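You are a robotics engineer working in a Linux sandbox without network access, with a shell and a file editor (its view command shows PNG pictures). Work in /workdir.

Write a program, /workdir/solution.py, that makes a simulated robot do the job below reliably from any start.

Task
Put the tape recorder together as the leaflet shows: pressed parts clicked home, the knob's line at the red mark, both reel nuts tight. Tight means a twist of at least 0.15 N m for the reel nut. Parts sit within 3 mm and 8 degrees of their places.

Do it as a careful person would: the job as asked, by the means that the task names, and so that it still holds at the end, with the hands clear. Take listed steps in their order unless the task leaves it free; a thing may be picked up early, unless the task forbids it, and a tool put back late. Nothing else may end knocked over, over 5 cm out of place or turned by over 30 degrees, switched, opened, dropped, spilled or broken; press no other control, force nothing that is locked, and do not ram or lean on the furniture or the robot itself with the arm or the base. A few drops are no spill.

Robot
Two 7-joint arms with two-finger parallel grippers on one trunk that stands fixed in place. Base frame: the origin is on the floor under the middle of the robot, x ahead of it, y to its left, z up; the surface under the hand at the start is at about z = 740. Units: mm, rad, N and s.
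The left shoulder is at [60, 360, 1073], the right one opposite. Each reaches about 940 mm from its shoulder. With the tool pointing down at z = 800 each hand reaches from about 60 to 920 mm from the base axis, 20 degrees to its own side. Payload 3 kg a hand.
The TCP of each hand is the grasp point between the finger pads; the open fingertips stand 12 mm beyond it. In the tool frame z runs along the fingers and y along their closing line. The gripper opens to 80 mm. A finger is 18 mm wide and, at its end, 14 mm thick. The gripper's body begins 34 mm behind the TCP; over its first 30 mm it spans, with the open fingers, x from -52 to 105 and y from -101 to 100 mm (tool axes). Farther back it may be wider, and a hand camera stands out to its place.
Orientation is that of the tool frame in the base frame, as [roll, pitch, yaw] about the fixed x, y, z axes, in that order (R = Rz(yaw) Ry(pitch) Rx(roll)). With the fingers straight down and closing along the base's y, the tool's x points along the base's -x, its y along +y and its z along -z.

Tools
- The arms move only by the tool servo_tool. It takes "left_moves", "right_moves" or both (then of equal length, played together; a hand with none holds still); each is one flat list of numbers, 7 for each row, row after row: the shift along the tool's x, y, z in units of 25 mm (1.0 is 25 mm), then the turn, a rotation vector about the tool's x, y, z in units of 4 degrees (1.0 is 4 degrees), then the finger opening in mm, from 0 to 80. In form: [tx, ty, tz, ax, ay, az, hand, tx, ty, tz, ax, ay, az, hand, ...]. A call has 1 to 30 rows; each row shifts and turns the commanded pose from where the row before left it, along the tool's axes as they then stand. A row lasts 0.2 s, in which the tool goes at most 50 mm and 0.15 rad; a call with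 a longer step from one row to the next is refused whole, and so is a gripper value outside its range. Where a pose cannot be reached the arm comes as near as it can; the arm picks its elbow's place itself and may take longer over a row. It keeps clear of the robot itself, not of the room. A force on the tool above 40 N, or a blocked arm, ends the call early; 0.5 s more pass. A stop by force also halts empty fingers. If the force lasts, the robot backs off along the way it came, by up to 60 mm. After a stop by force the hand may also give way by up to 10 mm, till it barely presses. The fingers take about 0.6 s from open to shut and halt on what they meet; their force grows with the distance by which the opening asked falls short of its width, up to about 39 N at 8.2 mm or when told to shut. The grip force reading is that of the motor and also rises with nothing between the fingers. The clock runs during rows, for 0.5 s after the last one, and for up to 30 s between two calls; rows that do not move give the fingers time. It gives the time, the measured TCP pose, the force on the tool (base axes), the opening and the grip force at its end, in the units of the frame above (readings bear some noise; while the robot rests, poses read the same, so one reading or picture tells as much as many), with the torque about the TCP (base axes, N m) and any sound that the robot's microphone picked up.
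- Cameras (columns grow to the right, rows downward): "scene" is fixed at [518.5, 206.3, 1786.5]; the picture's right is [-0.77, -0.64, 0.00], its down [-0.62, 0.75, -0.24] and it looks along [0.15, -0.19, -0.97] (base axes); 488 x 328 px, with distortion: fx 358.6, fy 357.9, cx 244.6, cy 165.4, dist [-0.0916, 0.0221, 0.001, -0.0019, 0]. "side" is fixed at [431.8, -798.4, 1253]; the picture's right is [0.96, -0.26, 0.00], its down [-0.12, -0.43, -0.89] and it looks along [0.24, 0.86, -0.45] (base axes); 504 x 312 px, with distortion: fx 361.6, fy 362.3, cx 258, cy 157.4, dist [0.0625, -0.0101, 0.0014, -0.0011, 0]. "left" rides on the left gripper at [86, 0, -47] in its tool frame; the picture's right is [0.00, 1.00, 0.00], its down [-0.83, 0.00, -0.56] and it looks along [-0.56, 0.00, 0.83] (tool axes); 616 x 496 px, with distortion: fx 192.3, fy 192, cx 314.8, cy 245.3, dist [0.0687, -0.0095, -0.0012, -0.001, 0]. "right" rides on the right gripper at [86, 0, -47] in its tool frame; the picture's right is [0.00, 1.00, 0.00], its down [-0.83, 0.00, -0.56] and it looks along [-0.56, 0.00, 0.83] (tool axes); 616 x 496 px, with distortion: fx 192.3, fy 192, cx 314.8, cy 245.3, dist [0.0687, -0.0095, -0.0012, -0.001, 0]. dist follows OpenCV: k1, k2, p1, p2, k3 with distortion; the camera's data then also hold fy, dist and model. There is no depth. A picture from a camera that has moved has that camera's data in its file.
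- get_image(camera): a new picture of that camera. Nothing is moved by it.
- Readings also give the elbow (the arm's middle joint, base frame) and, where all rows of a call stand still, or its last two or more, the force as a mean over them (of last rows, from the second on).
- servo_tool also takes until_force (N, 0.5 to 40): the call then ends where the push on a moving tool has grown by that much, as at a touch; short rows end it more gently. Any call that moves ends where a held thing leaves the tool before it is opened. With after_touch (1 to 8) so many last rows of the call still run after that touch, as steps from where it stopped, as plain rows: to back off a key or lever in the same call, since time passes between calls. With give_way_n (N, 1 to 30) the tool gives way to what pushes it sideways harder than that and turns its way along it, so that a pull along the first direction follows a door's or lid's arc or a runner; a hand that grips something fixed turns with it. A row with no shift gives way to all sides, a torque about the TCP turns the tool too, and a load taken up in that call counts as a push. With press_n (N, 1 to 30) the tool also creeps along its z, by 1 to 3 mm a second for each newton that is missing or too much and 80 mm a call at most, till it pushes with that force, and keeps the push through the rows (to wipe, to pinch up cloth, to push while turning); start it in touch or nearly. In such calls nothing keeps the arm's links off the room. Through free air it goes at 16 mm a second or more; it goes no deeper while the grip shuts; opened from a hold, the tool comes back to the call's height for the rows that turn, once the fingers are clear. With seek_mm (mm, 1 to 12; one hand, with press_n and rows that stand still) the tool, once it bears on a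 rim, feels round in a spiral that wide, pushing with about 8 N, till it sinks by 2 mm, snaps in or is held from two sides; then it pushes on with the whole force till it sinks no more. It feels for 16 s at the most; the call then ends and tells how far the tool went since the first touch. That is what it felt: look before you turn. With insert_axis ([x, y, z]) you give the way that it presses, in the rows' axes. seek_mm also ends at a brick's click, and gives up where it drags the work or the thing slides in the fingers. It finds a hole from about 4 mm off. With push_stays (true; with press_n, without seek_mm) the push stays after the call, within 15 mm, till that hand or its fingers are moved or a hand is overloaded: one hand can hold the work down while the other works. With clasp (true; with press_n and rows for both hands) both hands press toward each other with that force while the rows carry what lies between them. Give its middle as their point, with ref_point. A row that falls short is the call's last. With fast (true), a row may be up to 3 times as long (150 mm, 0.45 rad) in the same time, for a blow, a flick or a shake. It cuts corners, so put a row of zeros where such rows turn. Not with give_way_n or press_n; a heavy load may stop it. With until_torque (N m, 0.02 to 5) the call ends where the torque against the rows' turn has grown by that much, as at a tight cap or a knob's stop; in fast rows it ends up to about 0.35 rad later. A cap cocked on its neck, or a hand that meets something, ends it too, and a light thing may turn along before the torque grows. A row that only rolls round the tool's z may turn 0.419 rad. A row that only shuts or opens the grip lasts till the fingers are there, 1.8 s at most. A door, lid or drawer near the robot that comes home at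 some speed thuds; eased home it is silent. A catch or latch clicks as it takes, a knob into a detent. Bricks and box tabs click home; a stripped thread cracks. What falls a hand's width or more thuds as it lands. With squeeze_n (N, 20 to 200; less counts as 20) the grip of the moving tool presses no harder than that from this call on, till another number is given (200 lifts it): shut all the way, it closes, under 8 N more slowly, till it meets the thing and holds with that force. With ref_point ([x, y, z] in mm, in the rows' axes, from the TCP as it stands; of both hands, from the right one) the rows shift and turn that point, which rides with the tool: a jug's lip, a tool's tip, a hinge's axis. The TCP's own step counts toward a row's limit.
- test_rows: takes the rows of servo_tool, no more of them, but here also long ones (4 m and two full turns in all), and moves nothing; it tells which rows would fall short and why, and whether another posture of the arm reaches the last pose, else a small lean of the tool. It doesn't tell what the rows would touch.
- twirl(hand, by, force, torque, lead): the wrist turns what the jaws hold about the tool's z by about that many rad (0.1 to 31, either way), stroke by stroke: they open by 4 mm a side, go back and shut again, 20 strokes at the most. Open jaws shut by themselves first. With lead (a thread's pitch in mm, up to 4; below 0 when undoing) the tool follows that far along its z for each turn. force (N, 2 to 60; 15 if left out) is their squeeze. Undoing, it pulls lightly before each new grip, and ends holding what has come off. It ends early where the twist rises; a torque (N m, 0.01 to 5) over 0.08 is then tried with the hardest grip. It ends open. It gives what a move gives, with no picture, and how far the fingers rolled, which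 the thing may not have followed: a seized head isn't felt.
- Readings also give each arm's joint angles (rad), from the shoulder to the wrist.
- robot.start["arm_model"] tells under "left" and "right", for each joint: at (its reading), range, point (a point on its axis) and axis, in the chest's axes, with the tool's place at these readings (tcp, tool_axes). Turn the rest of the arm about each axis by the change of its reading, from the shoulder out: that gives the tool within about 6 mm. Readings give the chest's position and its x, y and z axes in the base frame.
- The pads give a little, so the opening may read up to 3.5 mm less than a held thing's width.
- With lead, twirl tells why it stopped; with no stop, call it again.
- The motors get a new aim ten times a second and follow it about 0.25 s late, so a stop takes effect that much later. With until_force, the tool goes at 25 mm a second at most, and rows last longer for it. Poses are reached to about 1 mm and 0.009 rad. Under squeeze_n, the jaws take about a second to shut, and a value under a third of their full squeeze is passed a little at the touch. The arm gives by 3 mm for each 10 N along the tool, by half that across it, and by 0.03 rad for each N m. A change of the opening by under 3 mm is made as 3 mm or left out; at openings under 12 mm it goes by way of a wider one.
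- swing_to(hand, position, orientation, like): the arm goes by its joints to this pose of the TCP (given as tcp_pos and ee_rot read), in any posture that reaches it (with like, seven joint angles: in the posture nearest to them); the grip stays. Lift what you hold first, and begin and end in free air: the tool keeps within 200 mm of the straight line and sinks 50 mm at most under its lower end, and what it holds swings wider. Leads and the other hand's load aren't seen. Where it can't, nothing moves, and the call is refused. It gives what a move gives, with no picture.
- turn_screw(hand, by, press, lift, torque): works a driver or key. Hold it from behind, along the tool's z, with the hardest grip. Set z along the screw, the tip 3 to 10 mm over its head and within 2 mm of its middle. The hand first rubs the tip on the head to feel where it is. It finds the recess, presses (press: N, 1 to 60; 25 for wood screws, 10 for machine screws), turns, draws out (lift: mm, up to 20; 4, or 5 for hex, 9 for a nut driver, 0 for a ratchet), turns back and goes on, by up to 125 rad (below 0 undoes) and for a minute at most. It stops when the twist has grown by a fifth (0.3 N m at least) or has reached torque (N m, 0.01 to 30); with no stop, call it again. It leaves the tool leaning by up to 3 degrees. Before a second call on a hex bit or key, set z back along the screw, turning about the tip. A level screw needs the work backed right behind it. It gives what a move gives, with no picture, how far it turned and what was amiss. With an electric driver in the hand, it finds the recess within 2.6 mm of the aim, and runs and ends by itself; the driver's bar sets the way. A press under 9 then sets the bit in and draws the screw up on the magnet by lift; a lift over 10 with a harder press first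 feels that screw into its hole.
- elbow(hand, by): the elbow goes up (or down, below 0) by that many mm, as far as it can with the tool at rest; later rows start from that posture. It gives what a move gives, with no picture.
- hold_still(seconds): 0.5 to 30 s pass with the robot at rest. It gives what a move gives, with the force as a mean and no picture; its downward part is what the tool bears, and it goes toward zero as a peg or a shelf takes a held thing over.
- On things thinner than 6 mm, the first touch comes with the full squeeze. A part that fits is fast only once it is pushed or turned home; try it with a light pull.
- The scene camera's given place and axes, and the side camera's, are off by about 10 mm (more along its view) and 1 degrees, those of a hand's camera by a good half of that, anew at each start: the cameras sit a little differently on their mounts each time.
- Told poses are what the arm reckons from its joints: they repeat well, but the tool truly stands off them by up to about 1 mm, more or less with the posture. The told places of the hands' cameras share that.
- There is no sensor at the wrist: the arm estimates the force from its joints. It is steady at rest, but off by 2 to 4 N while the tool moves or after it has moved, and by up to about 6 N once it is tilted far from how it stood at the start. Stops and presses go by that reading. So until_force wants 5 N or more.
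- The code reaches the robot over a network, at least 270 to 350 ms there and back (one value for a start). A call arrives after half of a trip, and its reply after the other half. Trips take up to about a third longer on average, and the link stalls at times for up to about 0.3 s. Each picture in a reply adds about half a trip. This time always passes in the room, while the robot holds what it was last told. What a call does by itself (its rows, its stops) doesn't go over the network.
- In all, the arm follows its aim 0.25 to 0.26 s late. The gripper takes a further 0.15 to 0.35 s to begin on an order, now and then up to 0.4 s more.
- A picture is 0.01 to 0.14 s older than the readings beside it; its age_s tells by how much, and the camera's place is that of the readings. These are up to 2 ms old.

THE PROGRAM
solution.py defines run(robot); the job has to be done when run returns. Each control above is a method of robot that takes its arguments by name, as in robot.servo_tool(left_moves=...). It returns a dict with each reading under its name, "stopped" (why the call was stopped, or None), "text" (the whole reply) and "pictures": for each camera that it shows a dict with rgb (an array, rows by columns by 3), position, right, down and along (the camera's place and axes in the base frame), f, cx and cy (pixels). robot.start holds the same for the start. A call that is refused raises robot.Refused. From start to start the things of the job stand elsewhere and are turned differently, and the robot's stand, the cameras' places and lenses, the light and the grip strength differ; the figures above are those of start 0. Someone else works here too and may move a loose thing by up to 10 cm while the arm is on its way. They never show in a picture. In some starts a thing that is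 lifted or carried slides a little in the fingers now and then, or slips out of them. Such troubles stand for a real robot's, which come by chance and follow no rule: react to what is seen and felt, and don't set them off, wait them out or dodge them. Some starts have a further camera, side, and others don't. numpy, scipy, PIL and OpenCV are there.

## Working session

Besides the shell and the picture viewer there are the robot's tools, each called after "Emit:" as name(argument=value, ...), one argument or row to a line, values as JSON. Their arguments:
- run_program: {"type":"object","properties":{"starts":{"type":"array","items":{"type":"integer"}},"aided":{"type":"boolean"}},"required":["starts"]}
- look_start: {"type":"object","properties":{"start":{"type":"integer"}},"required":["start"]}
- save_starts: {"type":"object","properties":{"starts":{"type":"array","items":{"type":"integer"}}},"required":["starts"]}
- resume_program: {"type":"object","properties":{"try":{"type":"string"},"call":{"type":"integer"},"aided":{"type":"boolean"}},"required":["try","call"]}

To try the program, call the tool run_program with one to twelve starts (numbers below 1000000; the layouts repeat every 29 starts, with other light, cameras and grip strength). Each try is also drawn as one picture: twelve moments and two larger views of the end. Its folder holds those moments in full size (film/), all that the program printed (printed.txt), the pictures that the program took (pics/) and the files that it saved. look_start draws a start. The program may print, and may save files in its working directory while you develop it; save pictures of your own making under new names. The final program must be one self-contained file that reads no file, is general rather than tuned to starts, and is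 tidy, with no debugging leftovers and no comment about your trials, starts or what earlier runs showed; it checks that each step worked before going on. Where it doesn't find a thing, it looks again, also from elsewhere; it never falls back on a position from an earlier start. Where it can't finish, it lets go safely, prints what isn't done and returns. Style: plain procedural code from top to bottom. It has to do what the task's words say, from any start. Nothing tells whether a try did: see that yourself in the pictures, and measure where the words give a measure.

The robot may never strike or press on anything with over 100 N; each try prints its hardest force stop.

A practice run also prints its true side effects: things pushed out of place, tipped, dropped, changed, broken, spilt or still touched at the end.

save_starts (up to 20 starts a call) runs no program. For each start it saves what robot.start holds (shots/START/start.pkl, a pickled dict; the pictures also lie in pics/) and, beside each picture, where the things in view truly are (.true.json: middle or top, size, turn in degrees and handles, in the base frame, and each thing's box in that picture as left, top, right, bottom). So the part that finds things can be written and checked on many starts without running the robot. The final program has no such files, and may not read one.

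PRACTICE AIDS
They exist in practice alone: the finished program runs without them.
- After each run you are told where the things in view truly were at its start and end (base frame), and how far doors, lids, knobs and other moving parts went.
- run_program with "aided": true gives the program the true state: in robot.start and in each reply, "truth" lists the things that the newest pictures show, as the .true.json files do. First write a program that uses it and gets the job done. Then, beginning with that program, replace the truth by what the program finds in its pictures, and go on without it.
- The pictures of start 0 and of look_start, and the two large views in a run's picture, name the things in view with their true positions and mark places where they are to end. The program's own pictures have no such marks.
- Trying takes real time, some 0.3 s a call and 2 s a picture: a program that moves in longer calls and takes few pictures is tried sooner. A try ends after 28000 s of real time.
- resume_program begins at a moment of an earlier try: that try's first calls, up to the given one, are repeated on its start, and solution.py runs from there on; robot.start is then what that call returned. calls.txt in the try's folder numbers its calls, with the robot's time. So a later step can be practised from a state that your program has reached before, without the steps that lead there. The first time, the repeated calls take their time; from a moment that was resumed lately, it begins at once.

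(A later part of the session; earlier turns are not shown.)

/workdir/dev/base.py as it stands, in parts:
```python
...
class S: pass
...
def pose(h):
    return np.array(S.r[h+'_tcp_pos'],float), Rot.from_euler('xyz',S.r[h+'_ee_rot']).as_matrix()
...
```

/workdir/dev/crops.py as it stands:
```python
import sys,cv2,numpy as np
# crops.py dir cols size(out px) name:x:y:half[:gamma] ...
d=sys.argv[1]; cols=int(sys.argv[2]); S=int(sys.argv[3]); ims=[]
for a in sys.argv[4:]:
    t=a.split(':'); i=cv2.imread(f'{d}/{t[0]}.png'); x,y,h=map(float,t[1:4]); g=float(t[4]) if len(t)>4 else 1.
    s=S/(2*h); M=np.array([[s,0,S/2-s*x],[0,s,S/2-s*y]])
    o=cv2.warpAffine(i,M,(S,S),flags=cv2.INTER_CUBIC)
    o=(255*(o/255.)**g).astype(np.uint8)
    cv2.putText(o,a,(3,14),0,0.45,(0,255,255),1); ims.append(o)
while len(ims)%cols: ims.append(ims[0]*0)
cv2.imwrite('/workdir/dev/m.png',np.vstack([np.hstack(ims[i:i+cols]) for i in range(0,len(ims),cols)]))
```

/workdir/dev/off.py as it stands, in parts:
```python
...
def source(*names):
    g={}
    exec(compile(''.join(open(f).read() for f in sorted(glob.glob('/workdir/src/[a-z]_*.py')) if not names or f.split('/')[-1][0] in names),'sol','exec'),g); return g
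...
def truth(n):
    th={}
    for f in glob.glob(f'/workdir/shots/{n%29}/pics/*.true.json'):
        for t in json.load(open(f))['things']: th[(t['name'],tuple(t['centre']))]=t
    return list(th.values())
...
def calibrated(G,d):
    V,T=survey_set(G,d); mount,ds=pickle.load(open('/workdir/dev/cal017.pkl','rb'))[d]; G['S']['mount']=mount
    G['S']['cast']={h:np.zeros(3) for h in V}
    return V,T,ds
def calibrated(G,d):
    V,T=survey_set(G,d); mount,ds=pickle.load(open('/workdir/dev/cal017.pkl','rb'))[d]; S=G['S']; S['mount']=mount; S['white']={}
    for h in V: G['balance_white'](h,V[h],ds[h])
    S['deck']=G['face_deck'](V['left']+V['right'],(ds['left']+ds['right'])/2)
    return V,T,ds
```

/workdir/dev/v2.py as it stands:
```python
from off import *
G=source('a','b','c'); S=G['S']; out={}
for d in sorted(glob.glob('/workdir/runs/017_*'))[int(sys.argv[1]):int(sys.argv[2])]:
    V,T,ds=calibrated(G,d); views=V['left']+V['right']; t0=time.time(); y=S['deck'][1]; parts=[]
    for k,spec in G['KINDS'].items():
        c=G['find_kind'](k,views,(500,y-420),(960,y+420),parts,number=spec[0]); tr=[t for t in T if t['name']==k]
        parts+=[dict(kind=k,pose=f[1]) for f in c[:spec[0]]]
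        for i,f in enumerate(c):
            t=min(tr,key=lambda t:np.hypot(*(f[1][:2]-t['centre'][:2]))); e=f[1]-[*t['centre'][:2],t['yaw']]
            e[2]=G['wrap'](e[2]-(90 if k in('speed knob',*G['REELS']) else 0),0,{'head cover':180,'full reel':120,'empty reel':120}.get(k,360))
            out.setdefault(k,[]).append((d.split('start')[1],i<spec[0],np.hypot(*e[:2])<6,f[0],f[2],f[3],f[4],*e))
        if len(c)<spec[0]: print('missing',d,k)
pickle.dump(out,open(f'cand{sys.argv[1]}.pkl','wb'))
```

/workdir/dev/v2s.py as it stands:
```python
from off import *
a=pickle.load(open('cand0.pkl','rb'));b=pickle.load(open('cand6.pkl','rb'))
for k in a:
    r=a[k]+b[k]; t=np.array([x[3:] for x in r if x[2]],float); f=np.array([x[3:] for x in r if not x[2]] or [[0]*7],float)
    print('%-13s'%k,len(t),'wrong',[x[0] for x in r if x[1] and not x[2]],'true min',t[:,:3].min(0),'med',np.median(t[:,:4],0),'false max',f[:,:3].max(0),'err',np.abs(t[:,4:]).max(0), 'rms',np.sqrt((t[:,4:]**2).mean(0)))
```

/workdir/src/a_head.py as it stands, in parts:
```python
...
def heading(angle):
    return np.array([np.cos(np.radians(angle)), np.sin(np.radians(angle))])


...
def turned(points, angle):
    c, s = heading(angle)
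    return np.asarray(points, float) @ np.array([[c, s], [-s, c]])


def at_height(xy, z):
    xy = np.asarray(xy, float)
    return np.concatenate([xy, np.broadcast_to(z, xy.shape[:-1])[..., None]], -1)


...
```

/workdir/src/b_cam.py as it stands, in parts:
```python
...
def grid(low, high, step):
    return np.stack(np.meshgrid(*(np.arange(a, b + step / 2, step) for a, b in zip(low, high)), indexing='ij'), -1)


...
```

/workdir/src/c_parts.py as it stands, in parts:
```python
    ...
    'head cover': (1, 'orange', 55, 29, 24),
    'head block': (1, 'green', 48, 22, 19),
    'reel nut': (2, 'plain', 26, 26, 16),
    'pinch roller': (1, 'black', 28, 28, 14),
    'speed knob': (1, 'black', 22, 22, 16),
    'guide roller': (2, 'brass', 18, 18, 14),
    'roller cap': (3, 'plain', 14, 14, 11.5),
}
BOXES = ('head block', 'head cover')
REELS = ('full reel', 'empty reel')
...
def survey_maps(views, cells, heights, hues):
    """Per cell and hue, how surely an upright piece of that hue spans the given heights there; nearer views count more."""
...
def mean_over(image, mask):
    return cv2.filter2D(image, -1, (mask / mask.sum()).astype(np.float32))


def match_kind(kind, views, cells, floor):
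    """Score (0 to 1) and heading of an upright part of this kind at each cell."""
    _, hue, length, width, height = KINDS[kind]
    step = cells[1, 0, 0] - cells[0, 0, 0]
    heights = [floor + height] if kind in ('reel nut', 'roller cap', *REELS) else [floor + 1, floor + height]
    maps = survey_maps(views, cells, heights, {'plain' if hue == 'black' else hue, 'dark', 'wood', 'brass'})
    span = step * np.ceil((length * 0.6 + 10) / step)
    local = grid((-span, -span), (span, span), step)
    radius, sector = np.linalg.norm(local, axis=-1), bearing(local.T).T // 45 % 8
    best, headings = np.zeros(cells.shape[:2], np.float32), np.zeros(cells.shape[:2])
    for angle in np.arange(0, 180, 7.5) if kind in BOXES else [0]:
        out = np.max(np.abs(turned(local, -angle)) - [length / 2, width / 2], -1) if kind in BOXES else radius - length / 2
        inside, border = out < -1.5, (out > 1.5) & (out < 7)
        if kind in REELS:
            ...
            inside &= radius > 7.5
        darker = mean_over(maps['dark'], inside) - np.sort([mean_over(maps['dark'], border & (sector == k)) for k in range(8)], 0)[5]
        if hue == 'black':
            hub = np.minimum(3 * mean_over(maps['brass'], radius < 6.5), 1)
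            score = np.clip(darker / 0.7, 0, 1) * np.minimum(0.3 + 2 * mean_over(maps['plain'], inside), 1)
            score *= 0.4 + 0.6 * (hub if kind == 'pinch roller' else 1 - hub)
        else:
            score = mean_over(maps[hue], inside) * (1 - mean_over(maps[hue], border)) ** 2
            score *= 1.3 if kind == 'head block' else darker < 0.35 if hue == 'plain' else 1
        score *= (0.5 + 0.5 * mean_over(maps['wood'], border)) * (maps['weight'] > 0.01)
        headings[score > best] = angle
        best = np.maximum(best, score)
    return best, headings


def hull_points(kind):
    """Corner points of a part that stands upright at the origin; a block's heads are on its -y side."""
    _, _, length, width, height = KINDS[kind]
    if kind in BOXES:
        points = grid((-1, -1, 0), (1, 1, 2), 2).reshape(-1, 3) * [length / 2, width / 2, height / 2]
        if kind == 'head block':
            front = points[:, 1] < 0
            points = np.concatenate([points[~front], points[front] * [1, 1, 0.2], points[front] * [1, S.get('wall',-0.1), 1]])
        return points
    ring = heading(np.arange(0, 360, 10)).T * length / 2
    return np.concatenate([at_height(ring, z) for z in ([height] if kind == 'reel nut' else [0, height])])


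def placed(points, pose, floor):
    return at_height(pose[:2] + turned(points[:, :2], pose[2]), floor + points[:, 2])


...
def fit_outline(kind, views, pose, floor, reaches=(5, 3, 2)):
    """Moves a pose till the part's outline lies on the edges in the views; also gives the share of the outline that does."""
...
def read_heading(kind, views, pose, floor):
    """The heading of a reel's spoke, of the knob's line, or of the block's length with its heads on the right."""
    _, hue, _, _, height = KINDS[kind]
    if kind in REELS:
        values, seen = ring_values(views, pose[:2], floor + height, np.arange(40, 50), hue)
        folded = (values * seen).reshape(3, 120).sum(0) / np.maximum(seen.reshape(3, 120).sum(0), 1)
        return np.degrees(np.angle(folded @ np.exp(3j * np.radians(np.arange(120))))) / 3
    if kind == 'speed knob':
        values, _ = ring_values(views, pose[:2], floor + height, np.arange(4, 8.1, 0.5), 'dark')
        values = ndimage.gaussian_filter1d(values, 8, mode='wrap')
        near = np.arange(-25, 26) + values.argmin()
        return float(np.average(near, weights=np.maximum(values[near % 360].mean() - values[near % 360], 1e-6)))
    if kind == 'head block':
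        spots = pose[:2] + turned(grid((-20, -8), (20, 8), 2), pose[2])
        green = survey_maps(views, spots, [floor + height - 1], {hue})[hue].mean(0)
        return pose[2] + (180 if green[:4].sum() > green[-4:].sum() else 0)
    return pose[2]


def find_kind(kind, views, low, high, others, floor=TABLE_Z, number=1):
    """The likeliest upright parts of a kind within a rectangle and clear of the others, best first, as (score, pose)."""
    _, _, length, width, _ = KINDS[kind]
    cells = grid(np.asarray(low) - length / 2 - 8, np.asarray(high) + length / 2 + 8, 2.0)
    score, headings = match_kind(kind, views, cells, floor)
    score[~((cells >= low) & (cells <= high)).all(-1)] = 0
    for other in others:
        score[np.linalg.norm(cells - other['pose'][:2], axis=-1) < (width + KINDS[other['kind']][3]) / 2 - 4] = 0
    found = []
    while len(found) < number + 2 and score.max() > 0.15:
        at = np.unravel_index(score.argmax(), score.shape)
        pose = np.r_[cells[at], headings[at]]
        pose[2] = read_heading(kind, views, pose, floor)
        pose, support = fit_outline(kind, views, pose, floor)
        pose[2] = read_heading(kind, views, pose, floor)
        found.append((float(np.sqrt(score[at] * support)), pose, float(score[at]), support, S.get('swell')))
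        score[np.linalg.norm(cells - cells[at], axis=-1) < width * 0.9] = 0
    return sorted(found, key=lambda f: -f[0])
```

View /workdir/dev/m.png

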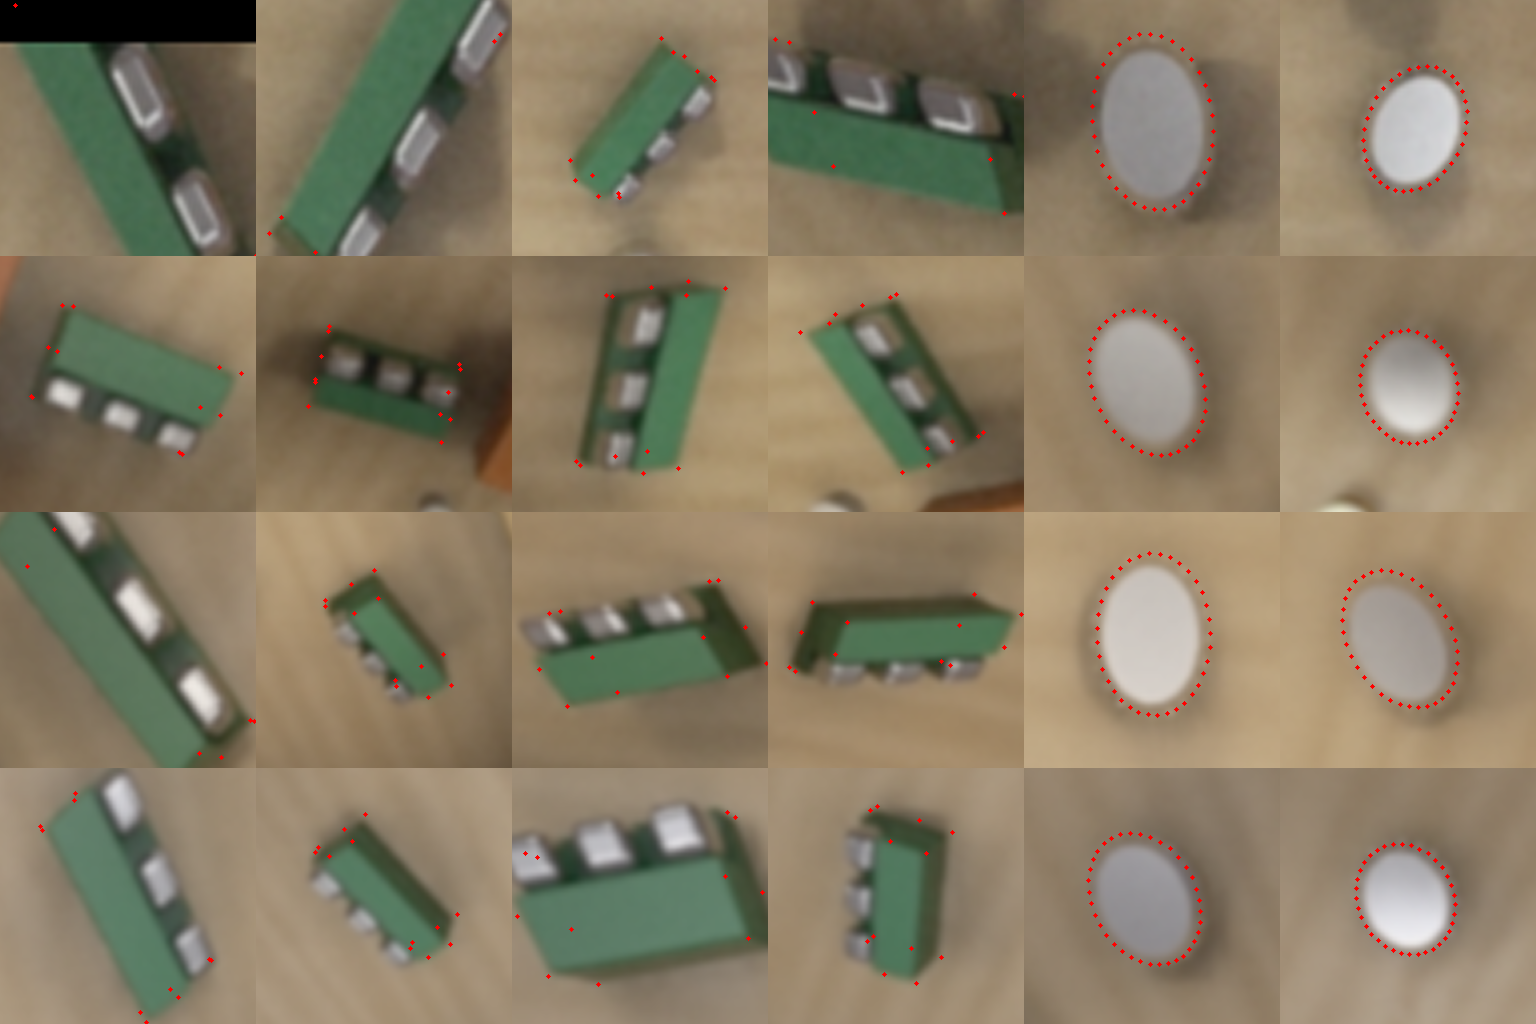

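```bash
cd /workdir; python - <<'E'
s=open('src/c_parts.py').read()
s=s.replace("""    'head block': (1, 'green', 48, 22, 19),
    'reel nut': (2, 'plain', 26, 26, 16),
    'pinch roller': (1, 'black', 28, 28, 14),
    'speed knob': (1, 'black', 22, 22, 16),
""","""    'head block': (1, 'green', 48, 16, 19),  # without the heads, which stand out by 6 mm
    'pinch roller': (1, 'black', 28, 28, 14),
    'speed knob': (1, 'black', 22, 22, 16),
    'reel nut': (2, 'plain', 26, 26, 16),
""")
a=s.index("    if kind in BOXES:\n        points = grid"); b=s.index("def placed")
s=s[:a]+'''    if kind in BOXES:
        return grid((-1, -1, 0), (1, 1, 2), 2).reshape(-1, 3) * [length / 2, width / 2, height / 2]
    ring = heading(np.arange(0, 360, 10)).T
    if kind == 'reel nut':  # its sides mirror the table, so only the flat top shows
        return at_height(ring * NUT_FACE / 2, height)
    return np.concatenate([at_height(ring * length / 2, z) for z in (0, height)])


'''+s[b:]
s=s.replace("BOXES = (","NUT_FACE = 22.4\nBOXES = (")
s=s.replace("""        spots = pose[:2] + turned(grid((-20, -8), (20, 8), 2), pose[2])
        green = survey_maps(views, spots, [floor + height - 1], {hue})[hue].mean(0)
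        return pose[2] + (180 if green[:4].sum() > green[-4:].sum() else 0)
""","""        spots = pose[:2] + turned(grid((-20, -11), (20, 11), 2)[:, [0, -1]], pose[2])
        maps = survey_maps(views, spots, [floor + height - 4], {'plain', 'dark'})
        chrome = (maps['plain'] + np.abs(maps['dark'] - maps['dark'].mean(0)) * 2).mean(0)
        S['chrome']=chrome
        return pose[2] + (180 if chrome[1] > chrome[0] else 0)
""")
s=s.replace("score *= 1.3 if kind == 'head block' else darker < 0.35 if hue == 'plain' else 1","score *= darker < 0.3 if hue == 'plain' else 1")
s=s.replace("        pose[2] = read_heading(kind, views, pose, floor)\n        pose, support","        pose, support")
s=s.replace("""    heights = [floor + height] if kind in ('reel nut',""","""    length = NUT_FACE if kind == 'reel nut' else length
    heights = [floor + height] if kind in ('reel nut',""")
open('src/c_parts.py','w').write(s)
s=open('dev/v2.py').read()
s=s.replace("e=f[1]-[*t['centre'][:2],t['yaw']]","e=f[1]-[*t['centre'][:2],t['yaw']]\n            if k=='head block': e[:2]-=3*G['heading'](t['yaw']+90)")
open('dev/v2.py','w').write(s)
E
cd dev; cat > q.py <<'E'
from off import *
G=source('a','b','c'); S=G['S']; R={}
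for d in sorted(glob.glob('/workdir/runs/017_*')):
    V,T,ds=calibrated(G,d); views=V['left']+V['right']
    for k,dims in (('head block',[(48,w,h) for w in (14,15,16,17) for h in (17,18,19)]),('head cover',[(l,w,h) for l,w in ((55,29),(56,30),(54,28),(55,30)) for h in (23,24,25)])):
        t=[t for t in T if t['name']==k][0]; pose=np.array([*t['centre'][:2],t['yaw']])
        if k=='head block': pose[:2]+=3*G['heading'](t['yaw']+90)
        for dm in dims:
            G['KINDS'][k]=(*G['KINDS'][k][:2],*dm); p,s=G['fit_outline'](k,views,pose,740)
            R.setdefault((k,dm),[]).append([s,S['swell'],*G['turned'](p[:2]-pose[:2],-t['yaw'])])
        if k=='head block': G['KINDS'][k]=(1,'green',48,16,19); G['read_heading'](k,views,pose,740); print(S['chrome'],end='')
print()
for k,v in R.items(): print(k,np.mean(v,0))
E
python q.py
```

```text
[1.19 0.14][1.39 0.16][1.48 0.03][1.7  0.07][1.68 0.12][0.97 0.07][1.34 0.09][1.55 0.03][1.44 0.02][1.22 0.03][1.43 0.17][1.46 0.09]
('head block', (48, 14, 17)) [ 0.48 -0.34 -0.22  1.48]
('head block', (48, 14, 18)) [ 0.45 -0.49 -0.18  1.48]
('head block', (48, 14, 19)) [ 0.39 -0.62 -0.16  1.51]
('head block', (48, 15, 17)) [ 0.42 -0.37 -0.2   1.14]
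('head block', (48, 15, 18)) [ 0.37 -0.46 -0.15  1.22]
('head block', (48, 15, 19)) [ 0.32 -0.58 -0.12  1.15]
('head block', (48, 16, 17)) [ 0.36 -0.31 -0.16  0.63]
('head block', (48, 16, 18)) [ 0.33 -0.35 -0.11  0.62]
('head block', (48, 16, 19)) [ 0.3  -0.38 -0.11  0.54]
('head block', (48, 17, 17)) [ 0.34 -0.28 -0.09  0.13]
('head block', (48, 17, 18)) [ 0.34 -0.27 -0.01 -0.01]
('head block', (48, 17, 19)) [ 0.31 -0.38 -0.05 -0.15]
('head cover', (55, 29, 23)) [ 0.91 -0.02  0.28 -0.06]
('head cover', (55, 29, 24)) [ 0.91 -0.18  0.25 -0.12]
('head cover', (55, 29, 25)) [ 0.87 -0.32  0.21 -0.17]
('head cover', (56, 30, 23)) [ 0.83 -0.37  0.3  -0.03]
('head cover', (56, 30, 24)) [ 0.79 -0.53  0.25 -0.12]
('head cover', (56, 30, 25)) [ 0.7  -0.66  0.22 -0.18]
('head cover', (54, 28, 23)) [ 0.86  0.33  0.32 -0.07]
('head cover', (54, 28, 24)) [ 0.9   0.18  0.26 -0.12]
('head cover', (54, 28, 25)) [ 0.9   0.03  0.2  -0.17]
('head cover', (55, 30, 23)) [ 0.86 -0.27  0.3  -0.02]
('head cover', (55, 30, 24)) [ 0.84 -0.41  0.25 -0.11]
('head cover', (55, 30, 25)) [ 0.78 -0.55  0.19 -0.17]
```

```bash
cd /workdir/dev; cat > q.py <<'E'
from off import *
G=source('a','b','c'); S=G['S']; R={}
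for d in sorted(glob.glob('/workdir/runs/017_*')):
    V,T,ds=calibrated(G,d); views=V['left']+V['right']
    for k,dims in (('head block',[(l,w,h) for l in (46,48) for w in (11,12,13,14) for h in (16,17,18,19)]),):
        t=[t for t in T if t['name']==k][0]; pose=np.array([*t['centre'][:2],t['yaw']])
        if k=='head block': pose[:2]+=4*G['heading'](t['yaw']+90)
        for dm in dims:
            G['KINDS'][k]=(*G['KINDS'][k][:2],*dm); p,s=G['fit_outline'](k,views,pose,740)
            R.setdefault((k,dm),[]).append([s,S['swell'],*G['turned'](p[:2]-pose[:2],-t['yaw'])])
for k,v in R.items(): print(k[1],np.mean(v,0),np.std(v,0)[2:],end=' | ')
E
python q.py; cd ..; python dev/crops.py runs/014_start0/pics 3 500 182_left:322:285:75:0.7 197_left:315:335:90:0.7 212_left:325:265:70:0.7 180_left:345:160:110:0.7 223_left:315:300:80:0.7 177_left:320:190:60:0.7
```

```text
(46, 11, 16) [ 0.51  0.15 -0.46  0.3 ] [1.06 1.07] | (46, 11, 17) [ 0.55  0.12 -0.41  0.4 ] [0.95 0.96] | (46, 11, 18) [ 0.6   0.07 -0.4   0.51] [0.78 0.78] | (46, 11, 19) [ 0.63  0.09 -0.16  0.45] [0.64 0.69] | (46, 12, 16) [ 0.54  0.12 -0.37  0.17] [1.16 0.72] | (46, 12, 17) [ 0.59  0.16 -0.37  0.38] [0.98 0.56] | (46, 12, 18) [ 0.63  0.08 -0.31  0.46] [0.82 0.52] | (46, 12, 19) [ 0.62 -0.03 -0.22  0.5 ] [0.67 0.51] | (46, 13, 16) [ 0.55  0.03 -0.31  0.49] [1.18 0.58] | (46, 13, 17) [ 0.57 -0.09 -0.31  0.52] [1.07 0.54] | (46, 13, 18) [ 0.58 -0.22 -0.31  0.53] [0.91 0.49] | (46, 13, 19) [ 0.56 -0.36 -0.28  0.52] [0.73 0.49] | (46, 14, 16) [ 0.49 -0.23 -0.45  0.6 ] [1.36 0.66] | (46, 14, 17) [ 0.49 -0.32 -0.46  0.67] [1.28 0.55] | (46, 14, 18) [ 0.47 -0.51 -0.38  0.56] [1.1  0.49] | (46, 14, 19) [ 0.42 -0.57 -0.33  0.52] [0.91 0.65] | (48, 11, 16) [ 0.51  0.15 -0.17  0.32] [1.11 1.1 ] | (48, 11, 17) [ 0.55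  0.1  -0.11  0.35] [0.93 0.96] | (48, 11, 18) [ 0.58 -0.02 -0.16  0.41] [0.81 0.89] | (48, 11, 19) [ 0.57 -0.13 -0.19  0.48] [0.82 0.79] | (48, 12, 16) [ 0.54  0.13 -0.1   0.31] [1.24 0.85] | (48, 12, 17) [ 0.58  0.09 -0.11  0.47] [0.93 0.61] | (48, 12, 18) [ 0.59 -0.03 -0.13  0.49] [0.88 0.51] | (48, 12, 19) [ 0.58 -0.16 -0.2   0.52] [0.88 0.45] | (48, 13, 16) [ 0.54 -0.06 -0.13  0.53] [1.32 0.66] | (48, 13, 17) [ 0.56 -0.14 -0.12  0.57] [1.07 0.53] | (48, 13, 18) [ 0.55 -0.26 -0.15  0.54] [0.82 0.49] | (48, 13, 19) [ 0.51 -0.41 -0.19  0.53] [0.75 0.48] | (48, 14, 16) [ 0.49 -0.21 -0.2   0.59] [1.36 0.65] | (48, 14, 17) [ 0.49 -0.33 -0.24  0.61] [1.22 0.6 ] | (48, 14, 18) [ 0.45 -0.49 -0.22  0.57] [1.04 0.6 ] | (48, 14, 19) [ 0.39 -0.65 -0.18  0.55] [0.87 0.58] | 
```

View /workdir/dev/m.png

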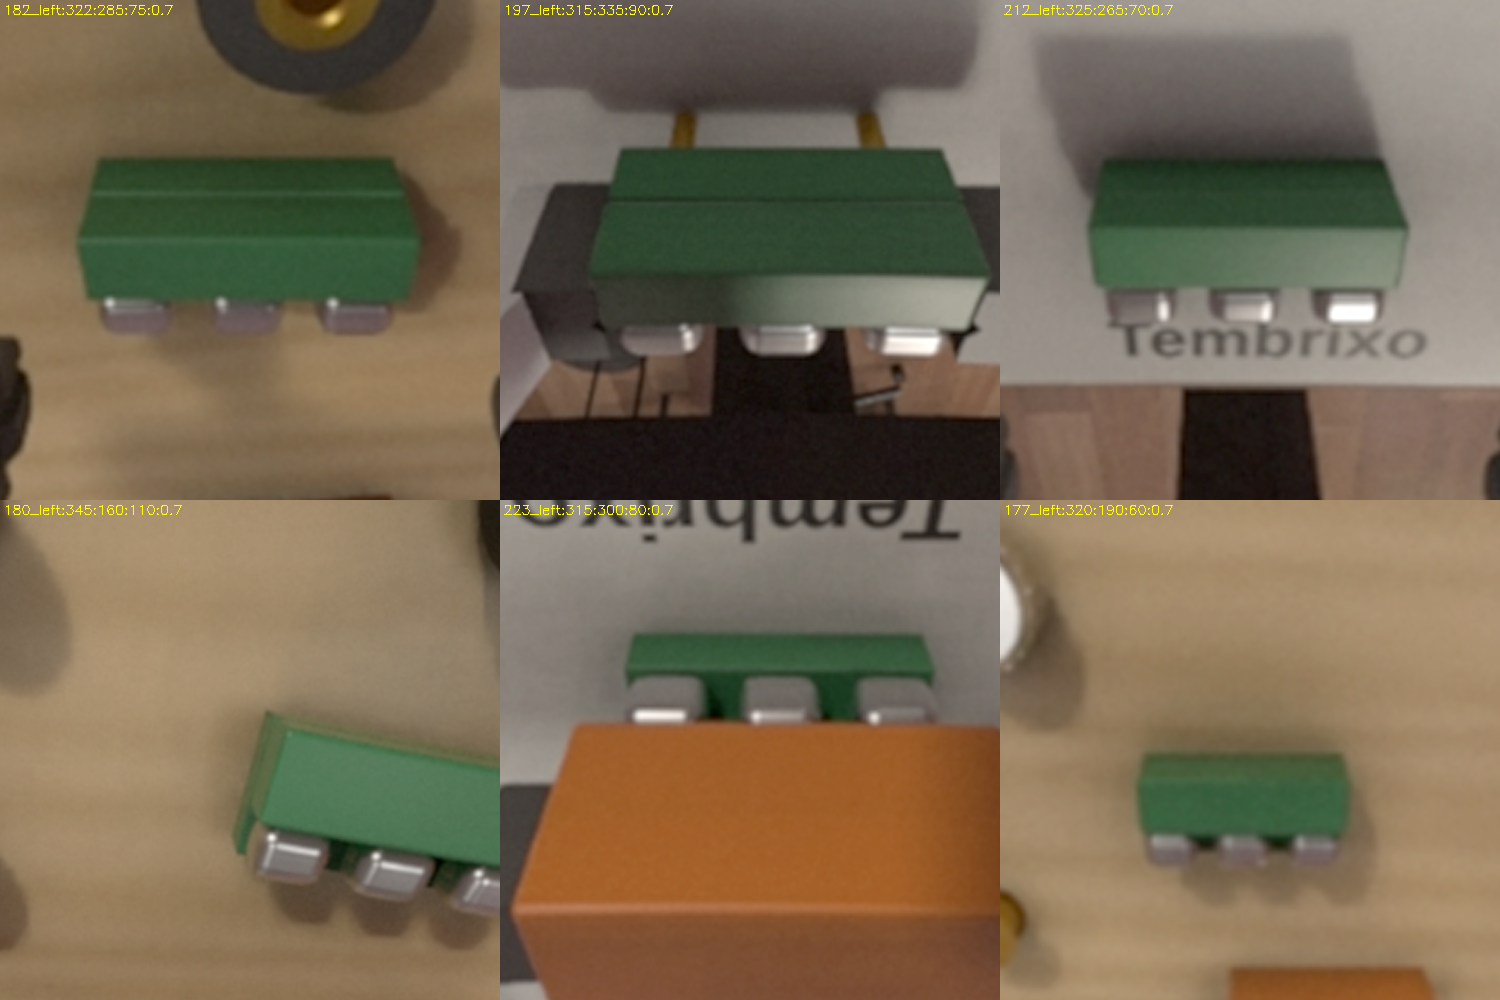

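```bash
cd /workdir; python - <<'E'
s=open('src/c_parts.py').read()
s=s.replace("""    if kind in BOXES:
        return grid((-1""","""    if kind == 'head block':
        return np.array([(x * side, y, z) for side in (-1, 1)
                         for x, y, z in ((24, -8, 0), (24, 8, 0), (24, -8, 8.5), (23.5, -4.2, 19), (23.5, 7.7, 19))], float)
    if kind == 'head cover':
        return grid((-1""")
s=s.replace("""        spots = pose[:2] + turned(grid((-20, -11), (20, 11), 2)[:, [0, -1]], pose[2])
        maps = survey_maps(views, spots, [floor + height - 4], {'plain', 'dark'})
        chrome = (maps['plain'] + np.abs(maps['dark'] - maps['dark'].mean(0)) * 2).mean(0)
        S['chrome']=chrome
""","""        spots = pose[:2] + turned(grid((-20, -9), (20, 9), 2)[:, [0, -1]], pose[2])
        maps = survey_maps(views, spots, [floor + height - 3], {'plain', 'dark'})
        chrome = maps['plain'].mean(0) + 3 * maps['dark'].std(0)
        if S.get('v'): print(chrome,end='')
""")
s=s.replace("        pose, support = fit_outline(kind, views, pose, floor)\n","        pose[2] = read_heading(kind, views, pose, floor)\n        pose, support = fit_outline(kind, views, pose, floor)\n")
s=s.replace("score *= darker < 0.3 if hue == 'plain' else 1","score *= darker < 0.3 if hue == 'plain' else 1.2 if kind in BOXES else 1")
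open('src/c_parts.py','w').write(s)
E
cd dev; export OMP_NUM_THREADS=1; python v2.py 0 6 > o1.txt & python v2.py 6 12 > o2.txt; wait; cat o1.txt o2.txt; python v2s.py
```

```text
full reel     12 wrong [] true min [0.78 0.74 0.71] med [0.84 0.87 0.86 0.15] false max [0. 0. 0.] err [1.81 1.37 1.82] rms [0.89 0.64 0.81]
empty reel    12 wrong [] true min [0.67 0.56 0.61] med [0.75 0.77 0.76 0.38] false max [0. 0. 0.] err [1.56 1.9  2.36] rms [0.75 0.85 0.83]
reel platter  24 wrong [] true min [0.86 0.75 0.94] med [ 0.94  0.91  0.99 -0.11] false max [0.32 0.41 0.38] err [  0.98   1.45 169.  ] rms [  0.45   0.62 100.09]
head cover    12 wrong [] true min [0.71 0.64 0.75] med [ 0.86  0.79  0.94 -0.2 ] false max [0.44 0.45 0.45] err [0.83 0.9  0.62] rms [0.44 0.61 0.31]
head block    12 wrong [] true min [0.3  0.44 0.21] med [ 0.58  0.69  0.47 -0.23] false max [0.4  0.5  0.38] err [1.09 2.15 1.13] rms [0.6  1.04 0.53]
pinch roller  12 wrong [] true min [0.39 0.17 0.79] med [ 0.67  0.48  0.94 -0.33] false max [0.23 0.23 0.29] err [  1.     0.84 178.  ] rms [ 0.56  0.47 92.63]
speed knob    12 wrong [] true min [0.57 0.43 0.71] med [ 0.81  0.72  0.9  -0.41] false max [0.33 0.42 0.66] err [ 1.12  1.72 13.09] rms [0.56 0.71 5.28]
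reel nut      24 wrong [] true min [0.75 0.72 0.66] med [ 0.93  0.89  0.96 -0.1 ] false max [0.27 0.61 0.13] err [  1.44   1.17 180.  ] rms [  0.49   0.58 116.27]
guide roller  24 wrong [] true min [0.4  0.27 0.59] med [ 0.65  0.52  0.85 -0.19] false max [0.25 0.32 0.2 ] err [  1.76   1.55 176.  ] rms [  0.62   0.69 106.86]
roller cap    36 wrong [] true min [0.61 0.86 0.38] med [ 0.74  0.96  0.58 -0.37] false max [0.41 0.52 0.4 ] err [  1.21   2.14 171.  ] rms [  0.53   0.78 109.96]
```

```bash
cd /workdir/dev; ls ../src; cat >> off.py <<'E'
def overlay(G,v,kind,pose,floor,half=40,z=4,reach=3,points=None):
    c=G['project'](v,np.r_[pose[:2],floor+8]); x0,y0=(c-half).astype(int)
    im=np.clip(v['rgb'][:,:,::-1]/150,0,1.7)**0.7*170; im=cv2.warpAffine(im.astype(np.uint8),np.float32([[z,0,-x0*z],[0,z,-y0*z]]),(int(2*half*z),int(2*half*z)),flags=cv2.INTER_CUBIC)
    e=G['outline_edges'](v,G['hull_points'](kind) if points is None else points,pose,floor,G['CONTRAST'][G['KINDS'][kind][1]],reach)
    if e:
        for p,q,s in zip(G['project'](v,G['placed'](e[0],pose,floor)),e[1],e[3]):
            cv2.circle(im,tuple(((p-[x0,y0])*z).round().astype(int)),1,(0,0,255),-1); cv2.circle(im,tuple(((q-[x0,y0])*z).round().astype(int)),1,(255,255,0) if s>.5 else (255,0,0),-1)
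    return im
def sheet(ims,cols,f='/workdir/dev/m.png'):
    ims=list(ims)
    while len(ims)%cols: ims.append(ims[0]*0)
    cv2.imwrite(f,np.vstack([np.hstack(ims[i:i+cols]) for i in range(0,len(ims),cols)]))
E
cat > q.py <<'E'
from off import *
G=source('a','b','c'); S=G['S']; ims=[]
for n in (3,19,22,8,5,25):
    V,T,ds=calibrated(G,f'/workdir/runs/017_start{n}'); views=V['left']+V['right']; k='head block'
    t=[t for t in T if t['name']==k][0]; pose=np.array([*(t['centre'][:2]+3*G['heading'](t['yaw']+90)),t['yaw']]); c=np.r_[pose[:2],750]
    pose,s=G['fit_outline'](k,views,pose,740); print(n,s)
    for v in sorted([v for v in views if G['in_sight'](v,G['project'](v,c))],key=lambda v:np.linalg.norm(v['told']-c))[:3]: ims.append(overlay(G,v,k,pose,740,42,3))
sheet(ims,6)
E
python q.py
```

```text
a_head.py
b_cam.py
c_parts.py
3 0.5200767455651741
19 0.22531823738061288
22 0.5519567966411945
8 0.2694870560690848
5 0.49384070051128265
25 0.5937003271185498
```

View /workdir/dev/m.png

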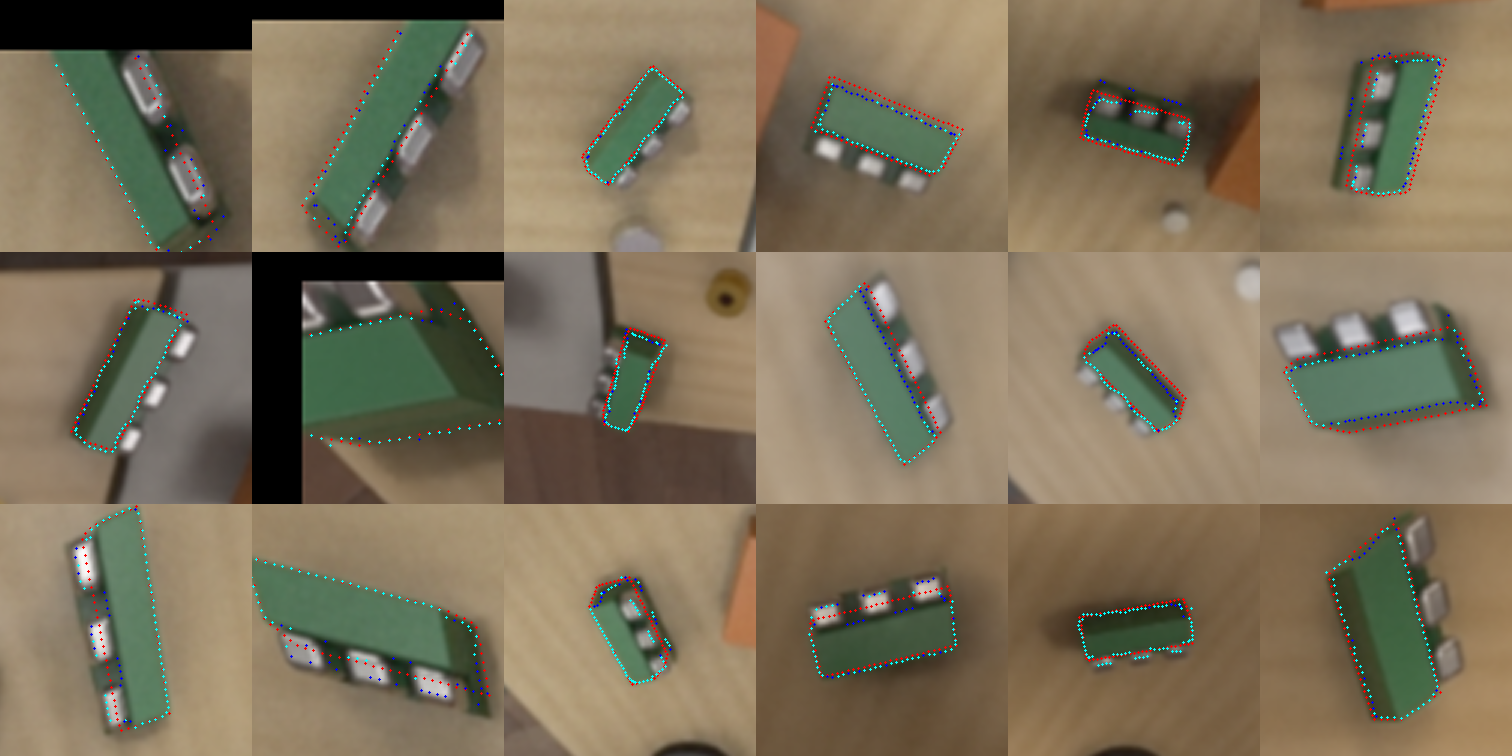

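```bash
cd /workdir; python - <<'E'
s=open('src/c_parts.py').read()
a=s.index("    if kind == 'head block':\n        return np.array"); b=s.index("def placed")
s=s[:a]+'''    if kind in BOXES:
        rim = grid((-1, -1), (1, 1), 2).reshape(-1, 2) * [length / 2, width / 2]
    else:
        rim = heading(np.arange(0, 360, 10)).T * (NUT_FACE if kind == 'reel nut' else length) / 2
    return np.concatenate([at_height(rim, z) for z in ([height] if kind in GLOSSY else [0, height])])


'''+s[b:]
s=s.replace("(1, 'green', 48, 16, 19),  # without the heads, which stand out by 6 mm","(1, 'green', 47, 12, 19),  # its top; the heads stand out 10 mm in front of that")
s=s.replace("NUT_FACE = 22.4\n","GLOSSY = ('head block', 'reel nut')  # their sides mirror the table, so only the top is looked for\nNUT_FACE = 22.4\n")
s=s.replace("if kind in ('reel nut', 'roller cap', *REELS) else [floor + 1","if kind in ('roller cap', *GLOSSY, *REELS) else [floor + 1")
s=s.replace("        if S.get('v'): print(chrome,end='')\n","")
s=s.replace("grid((-20, -9), (20, 9), 2)","grid((-20, -10), (20, 10), 2)")
open('src/c_parts.py','w').write(s)
s=open('dev/v2.py').read()
s=s.replace("e[:2]-=3*","e[:2]-=4.5*")
open('dev/v2.py','w').write(s)
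E
cd dev; export OMP_NUM_THREADS=1; python v2.py 0 6 > o1.txt & python v2.py 6 12 > o2.txt; wait; cat o1.txt o2.txt; python v2s.py | grep -E "block|cap|guide"
```

```text
head block    12 wrong [] true min [0.65 0.48 0.77] med [0.79 0.67 0.93 0.15] false max [0.65 0.59 0.74] err [0.73 2.4  0.54] rms [0.38 0.89 0.33]
guide roller  24 wrong [] true min [0.4  0.27 0.59] med [ 0.65  0.52  0.85 -0.19] false max [0.25 0.32 0.2 ] err [  1.76   1.55 176.  ] rms [  0.62   0.69 106.86]
roller cap    36 wrong [] true min [0.61 0.86 0.38] med [ 0.74  0.96  0.58 -0.37] false max [0.41 0.52 0.4 ] err [  1.21   2.14 171.  ] rms [  0.53   0.78 109.96]
```

```bash
cd /workdir; python - <<'E'
s=open('src/c_parts.py').read()
s=s.replace("        score *= (0.5 + 0.5","        if kind == 'head block':\n            score *= np.minimum(0.4 + 4 * mean_over(maps['plain'], border & (np.abs(turned(local, -angle)[..., 0]) < 20)), 1)\n        score *= (0.5 + 0.5")
s=s.replace("'dark', 'wood', 'brass'})","'dark', 'wood', 'plain', 'brass'})").replace("{'plain' if hue == 'black' else hue, 'dark'","{hue, 'dark'")
open('src/c_parts.py','w').write(s)
E
cd dev; cat > q.py <<'E'
from off import *
for n in range(29):
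    T=truth(n); d=[t for t in T if t['name']=='tape recorder'][0]; dx,dy=d['centre'][:2]; far=[];cor=0
    for t in T:
        if t is d: continue
        x,y=t['centre'][:2]; r=min(np.hypot(x-60,y-360),np.hypot(x-60,y+360))
        if r>783: far.append('%s(%d,%d) r%d gap%d'%(t['name'].split()[0 if 'reel'==t['name'][-4:] else -1],x,y,r,max(abs(y-dy)-145,dx-110-x)))
        cor+=abs(y-dy)<145+20+t['size'][0]/2
    print(n,len(T)-1,(dx,dy),'corr',cor,*far)
E
python q.py
```

```text
0 15 (866.0, 5.0) corr 6
1 15 (883.0, 26.0) corr 4 full(838,-261) r784 gap142
2 15 (858.0, -31.0) corr 5 full(902,-296) r844 gap120 empty(854,265) r799 gap151
3 15 (871.0, 13.0) corr 8 platter(931,247) r878 gap89 full(854,-268) r799 gap136
4 15 (876.0, 8.0) corr 8 full(883,-265) r828 gap128
5 15 (864.0, 65.0) corr 5 platter(899,307) r840 gap97
6 15 (882.0, -29.0) corr 7
7 15 (879.0, -55.0) corr 8 empty(885,208) r838 gap118
8 15 (894.0, 115.0) corr 6 full(870,-140) r839 gap110
9 15 (858.0, -48.0) corr 9
10 15 (851.0, 79.0) corr 6 cap(886,-136) r855 gap70
11 15 (886.0, 106.0) corr 7 full(854,-146) r822 gap107
12 15 (876.0, 19.0) corr 8 empty(861,277) r805 gap113
13 15 (843.0, 7.0) corr 7
14 15 (872.0, 49.0) corr 7 full(853,-217) r805 gap121
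15 15 (862.0, 1.0) corr 5 empty(884,258) r830 gap112
16 15 (855.0, 10.0) corr 9 full(857,-264) r802 gap129
17 15 (868.0, 9.0) corr 6 full(844,-281) r787 gap145 empty(874,251) r821 gap97
18 15 (873.0, -31.0) corr 8
19 15 (899.0, 19.0) corr 6 full(879,-252) r826 gap126 empty(842,249) r789 gap85
20 15 (899.0, 78.0) corr 9 full(869,-187) r827 gap120
21 15 (877.0, -24.0) corr 7 empty(934,233) r883 gap112
22 15 (867.0, 68.0) corr 6 cap(809,-114) r788 gap37
23 15 (901.0, 95.0) corr 8 full(864,-182) r823 gap132
24 15 (852.0, 7.0) corr 7 full(857,-268) r802 gap130 empty(845,273) r789 gap121
25 15 (880.0, 72.0) corr 8 full(861,-204) r816 gap131
26 15 (872.0, -93.0) corr 8
27 15 (873.0, -44.0) corr 5 full(936,-319) r876 gap130 empty(832,220) r784 gap119
28 15 (883.0, 67.0) corr 7 full(838,-226) r789 gap148
```

```bash
cd /workdir/dev; cat > q.py <<'E'
from off import *
G=source('a','b','c'); S=G['S']; ims=[]
for n in (22,21,7):
    V,T,ds=calibrated(G,f'/workdir/runs/017_start{n}'); views=V['left']+V['right']; y=S['deck'][1]
    cells=G['grid']((460,y-600),(1080,y+600),2.0); pts=G['at_height'](cells,740)
    st=[]
    for v in views:
        px=G['project'](v,pts); c=G['sample'](v['rgb'],px)/S['white'][v['camera']]; c[~G['in_sight'](v,px)|G['behind_deck'](v,pts)]=np.nan; st.append(c)
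    m=np.nan_to_num(np.nanmedian(st,0)); ims.append(np.clip(m[::-1,::-1,::-1]*200,0,255).astype(np.uint8))
    mp=G['survey_maps'](views,cells,[740],{'wood','plain','dark'})
    ims.append((np.dstack([mp['plain']*(mp['dark']>.15)*(mp['dark']<1),mp['plain'],mp['wood']])[::-1,::-1]*255).astype(np.uint8))
sheet(ims,2)
E
python q.py 2>/dev/null
```

```text
(no output)
```

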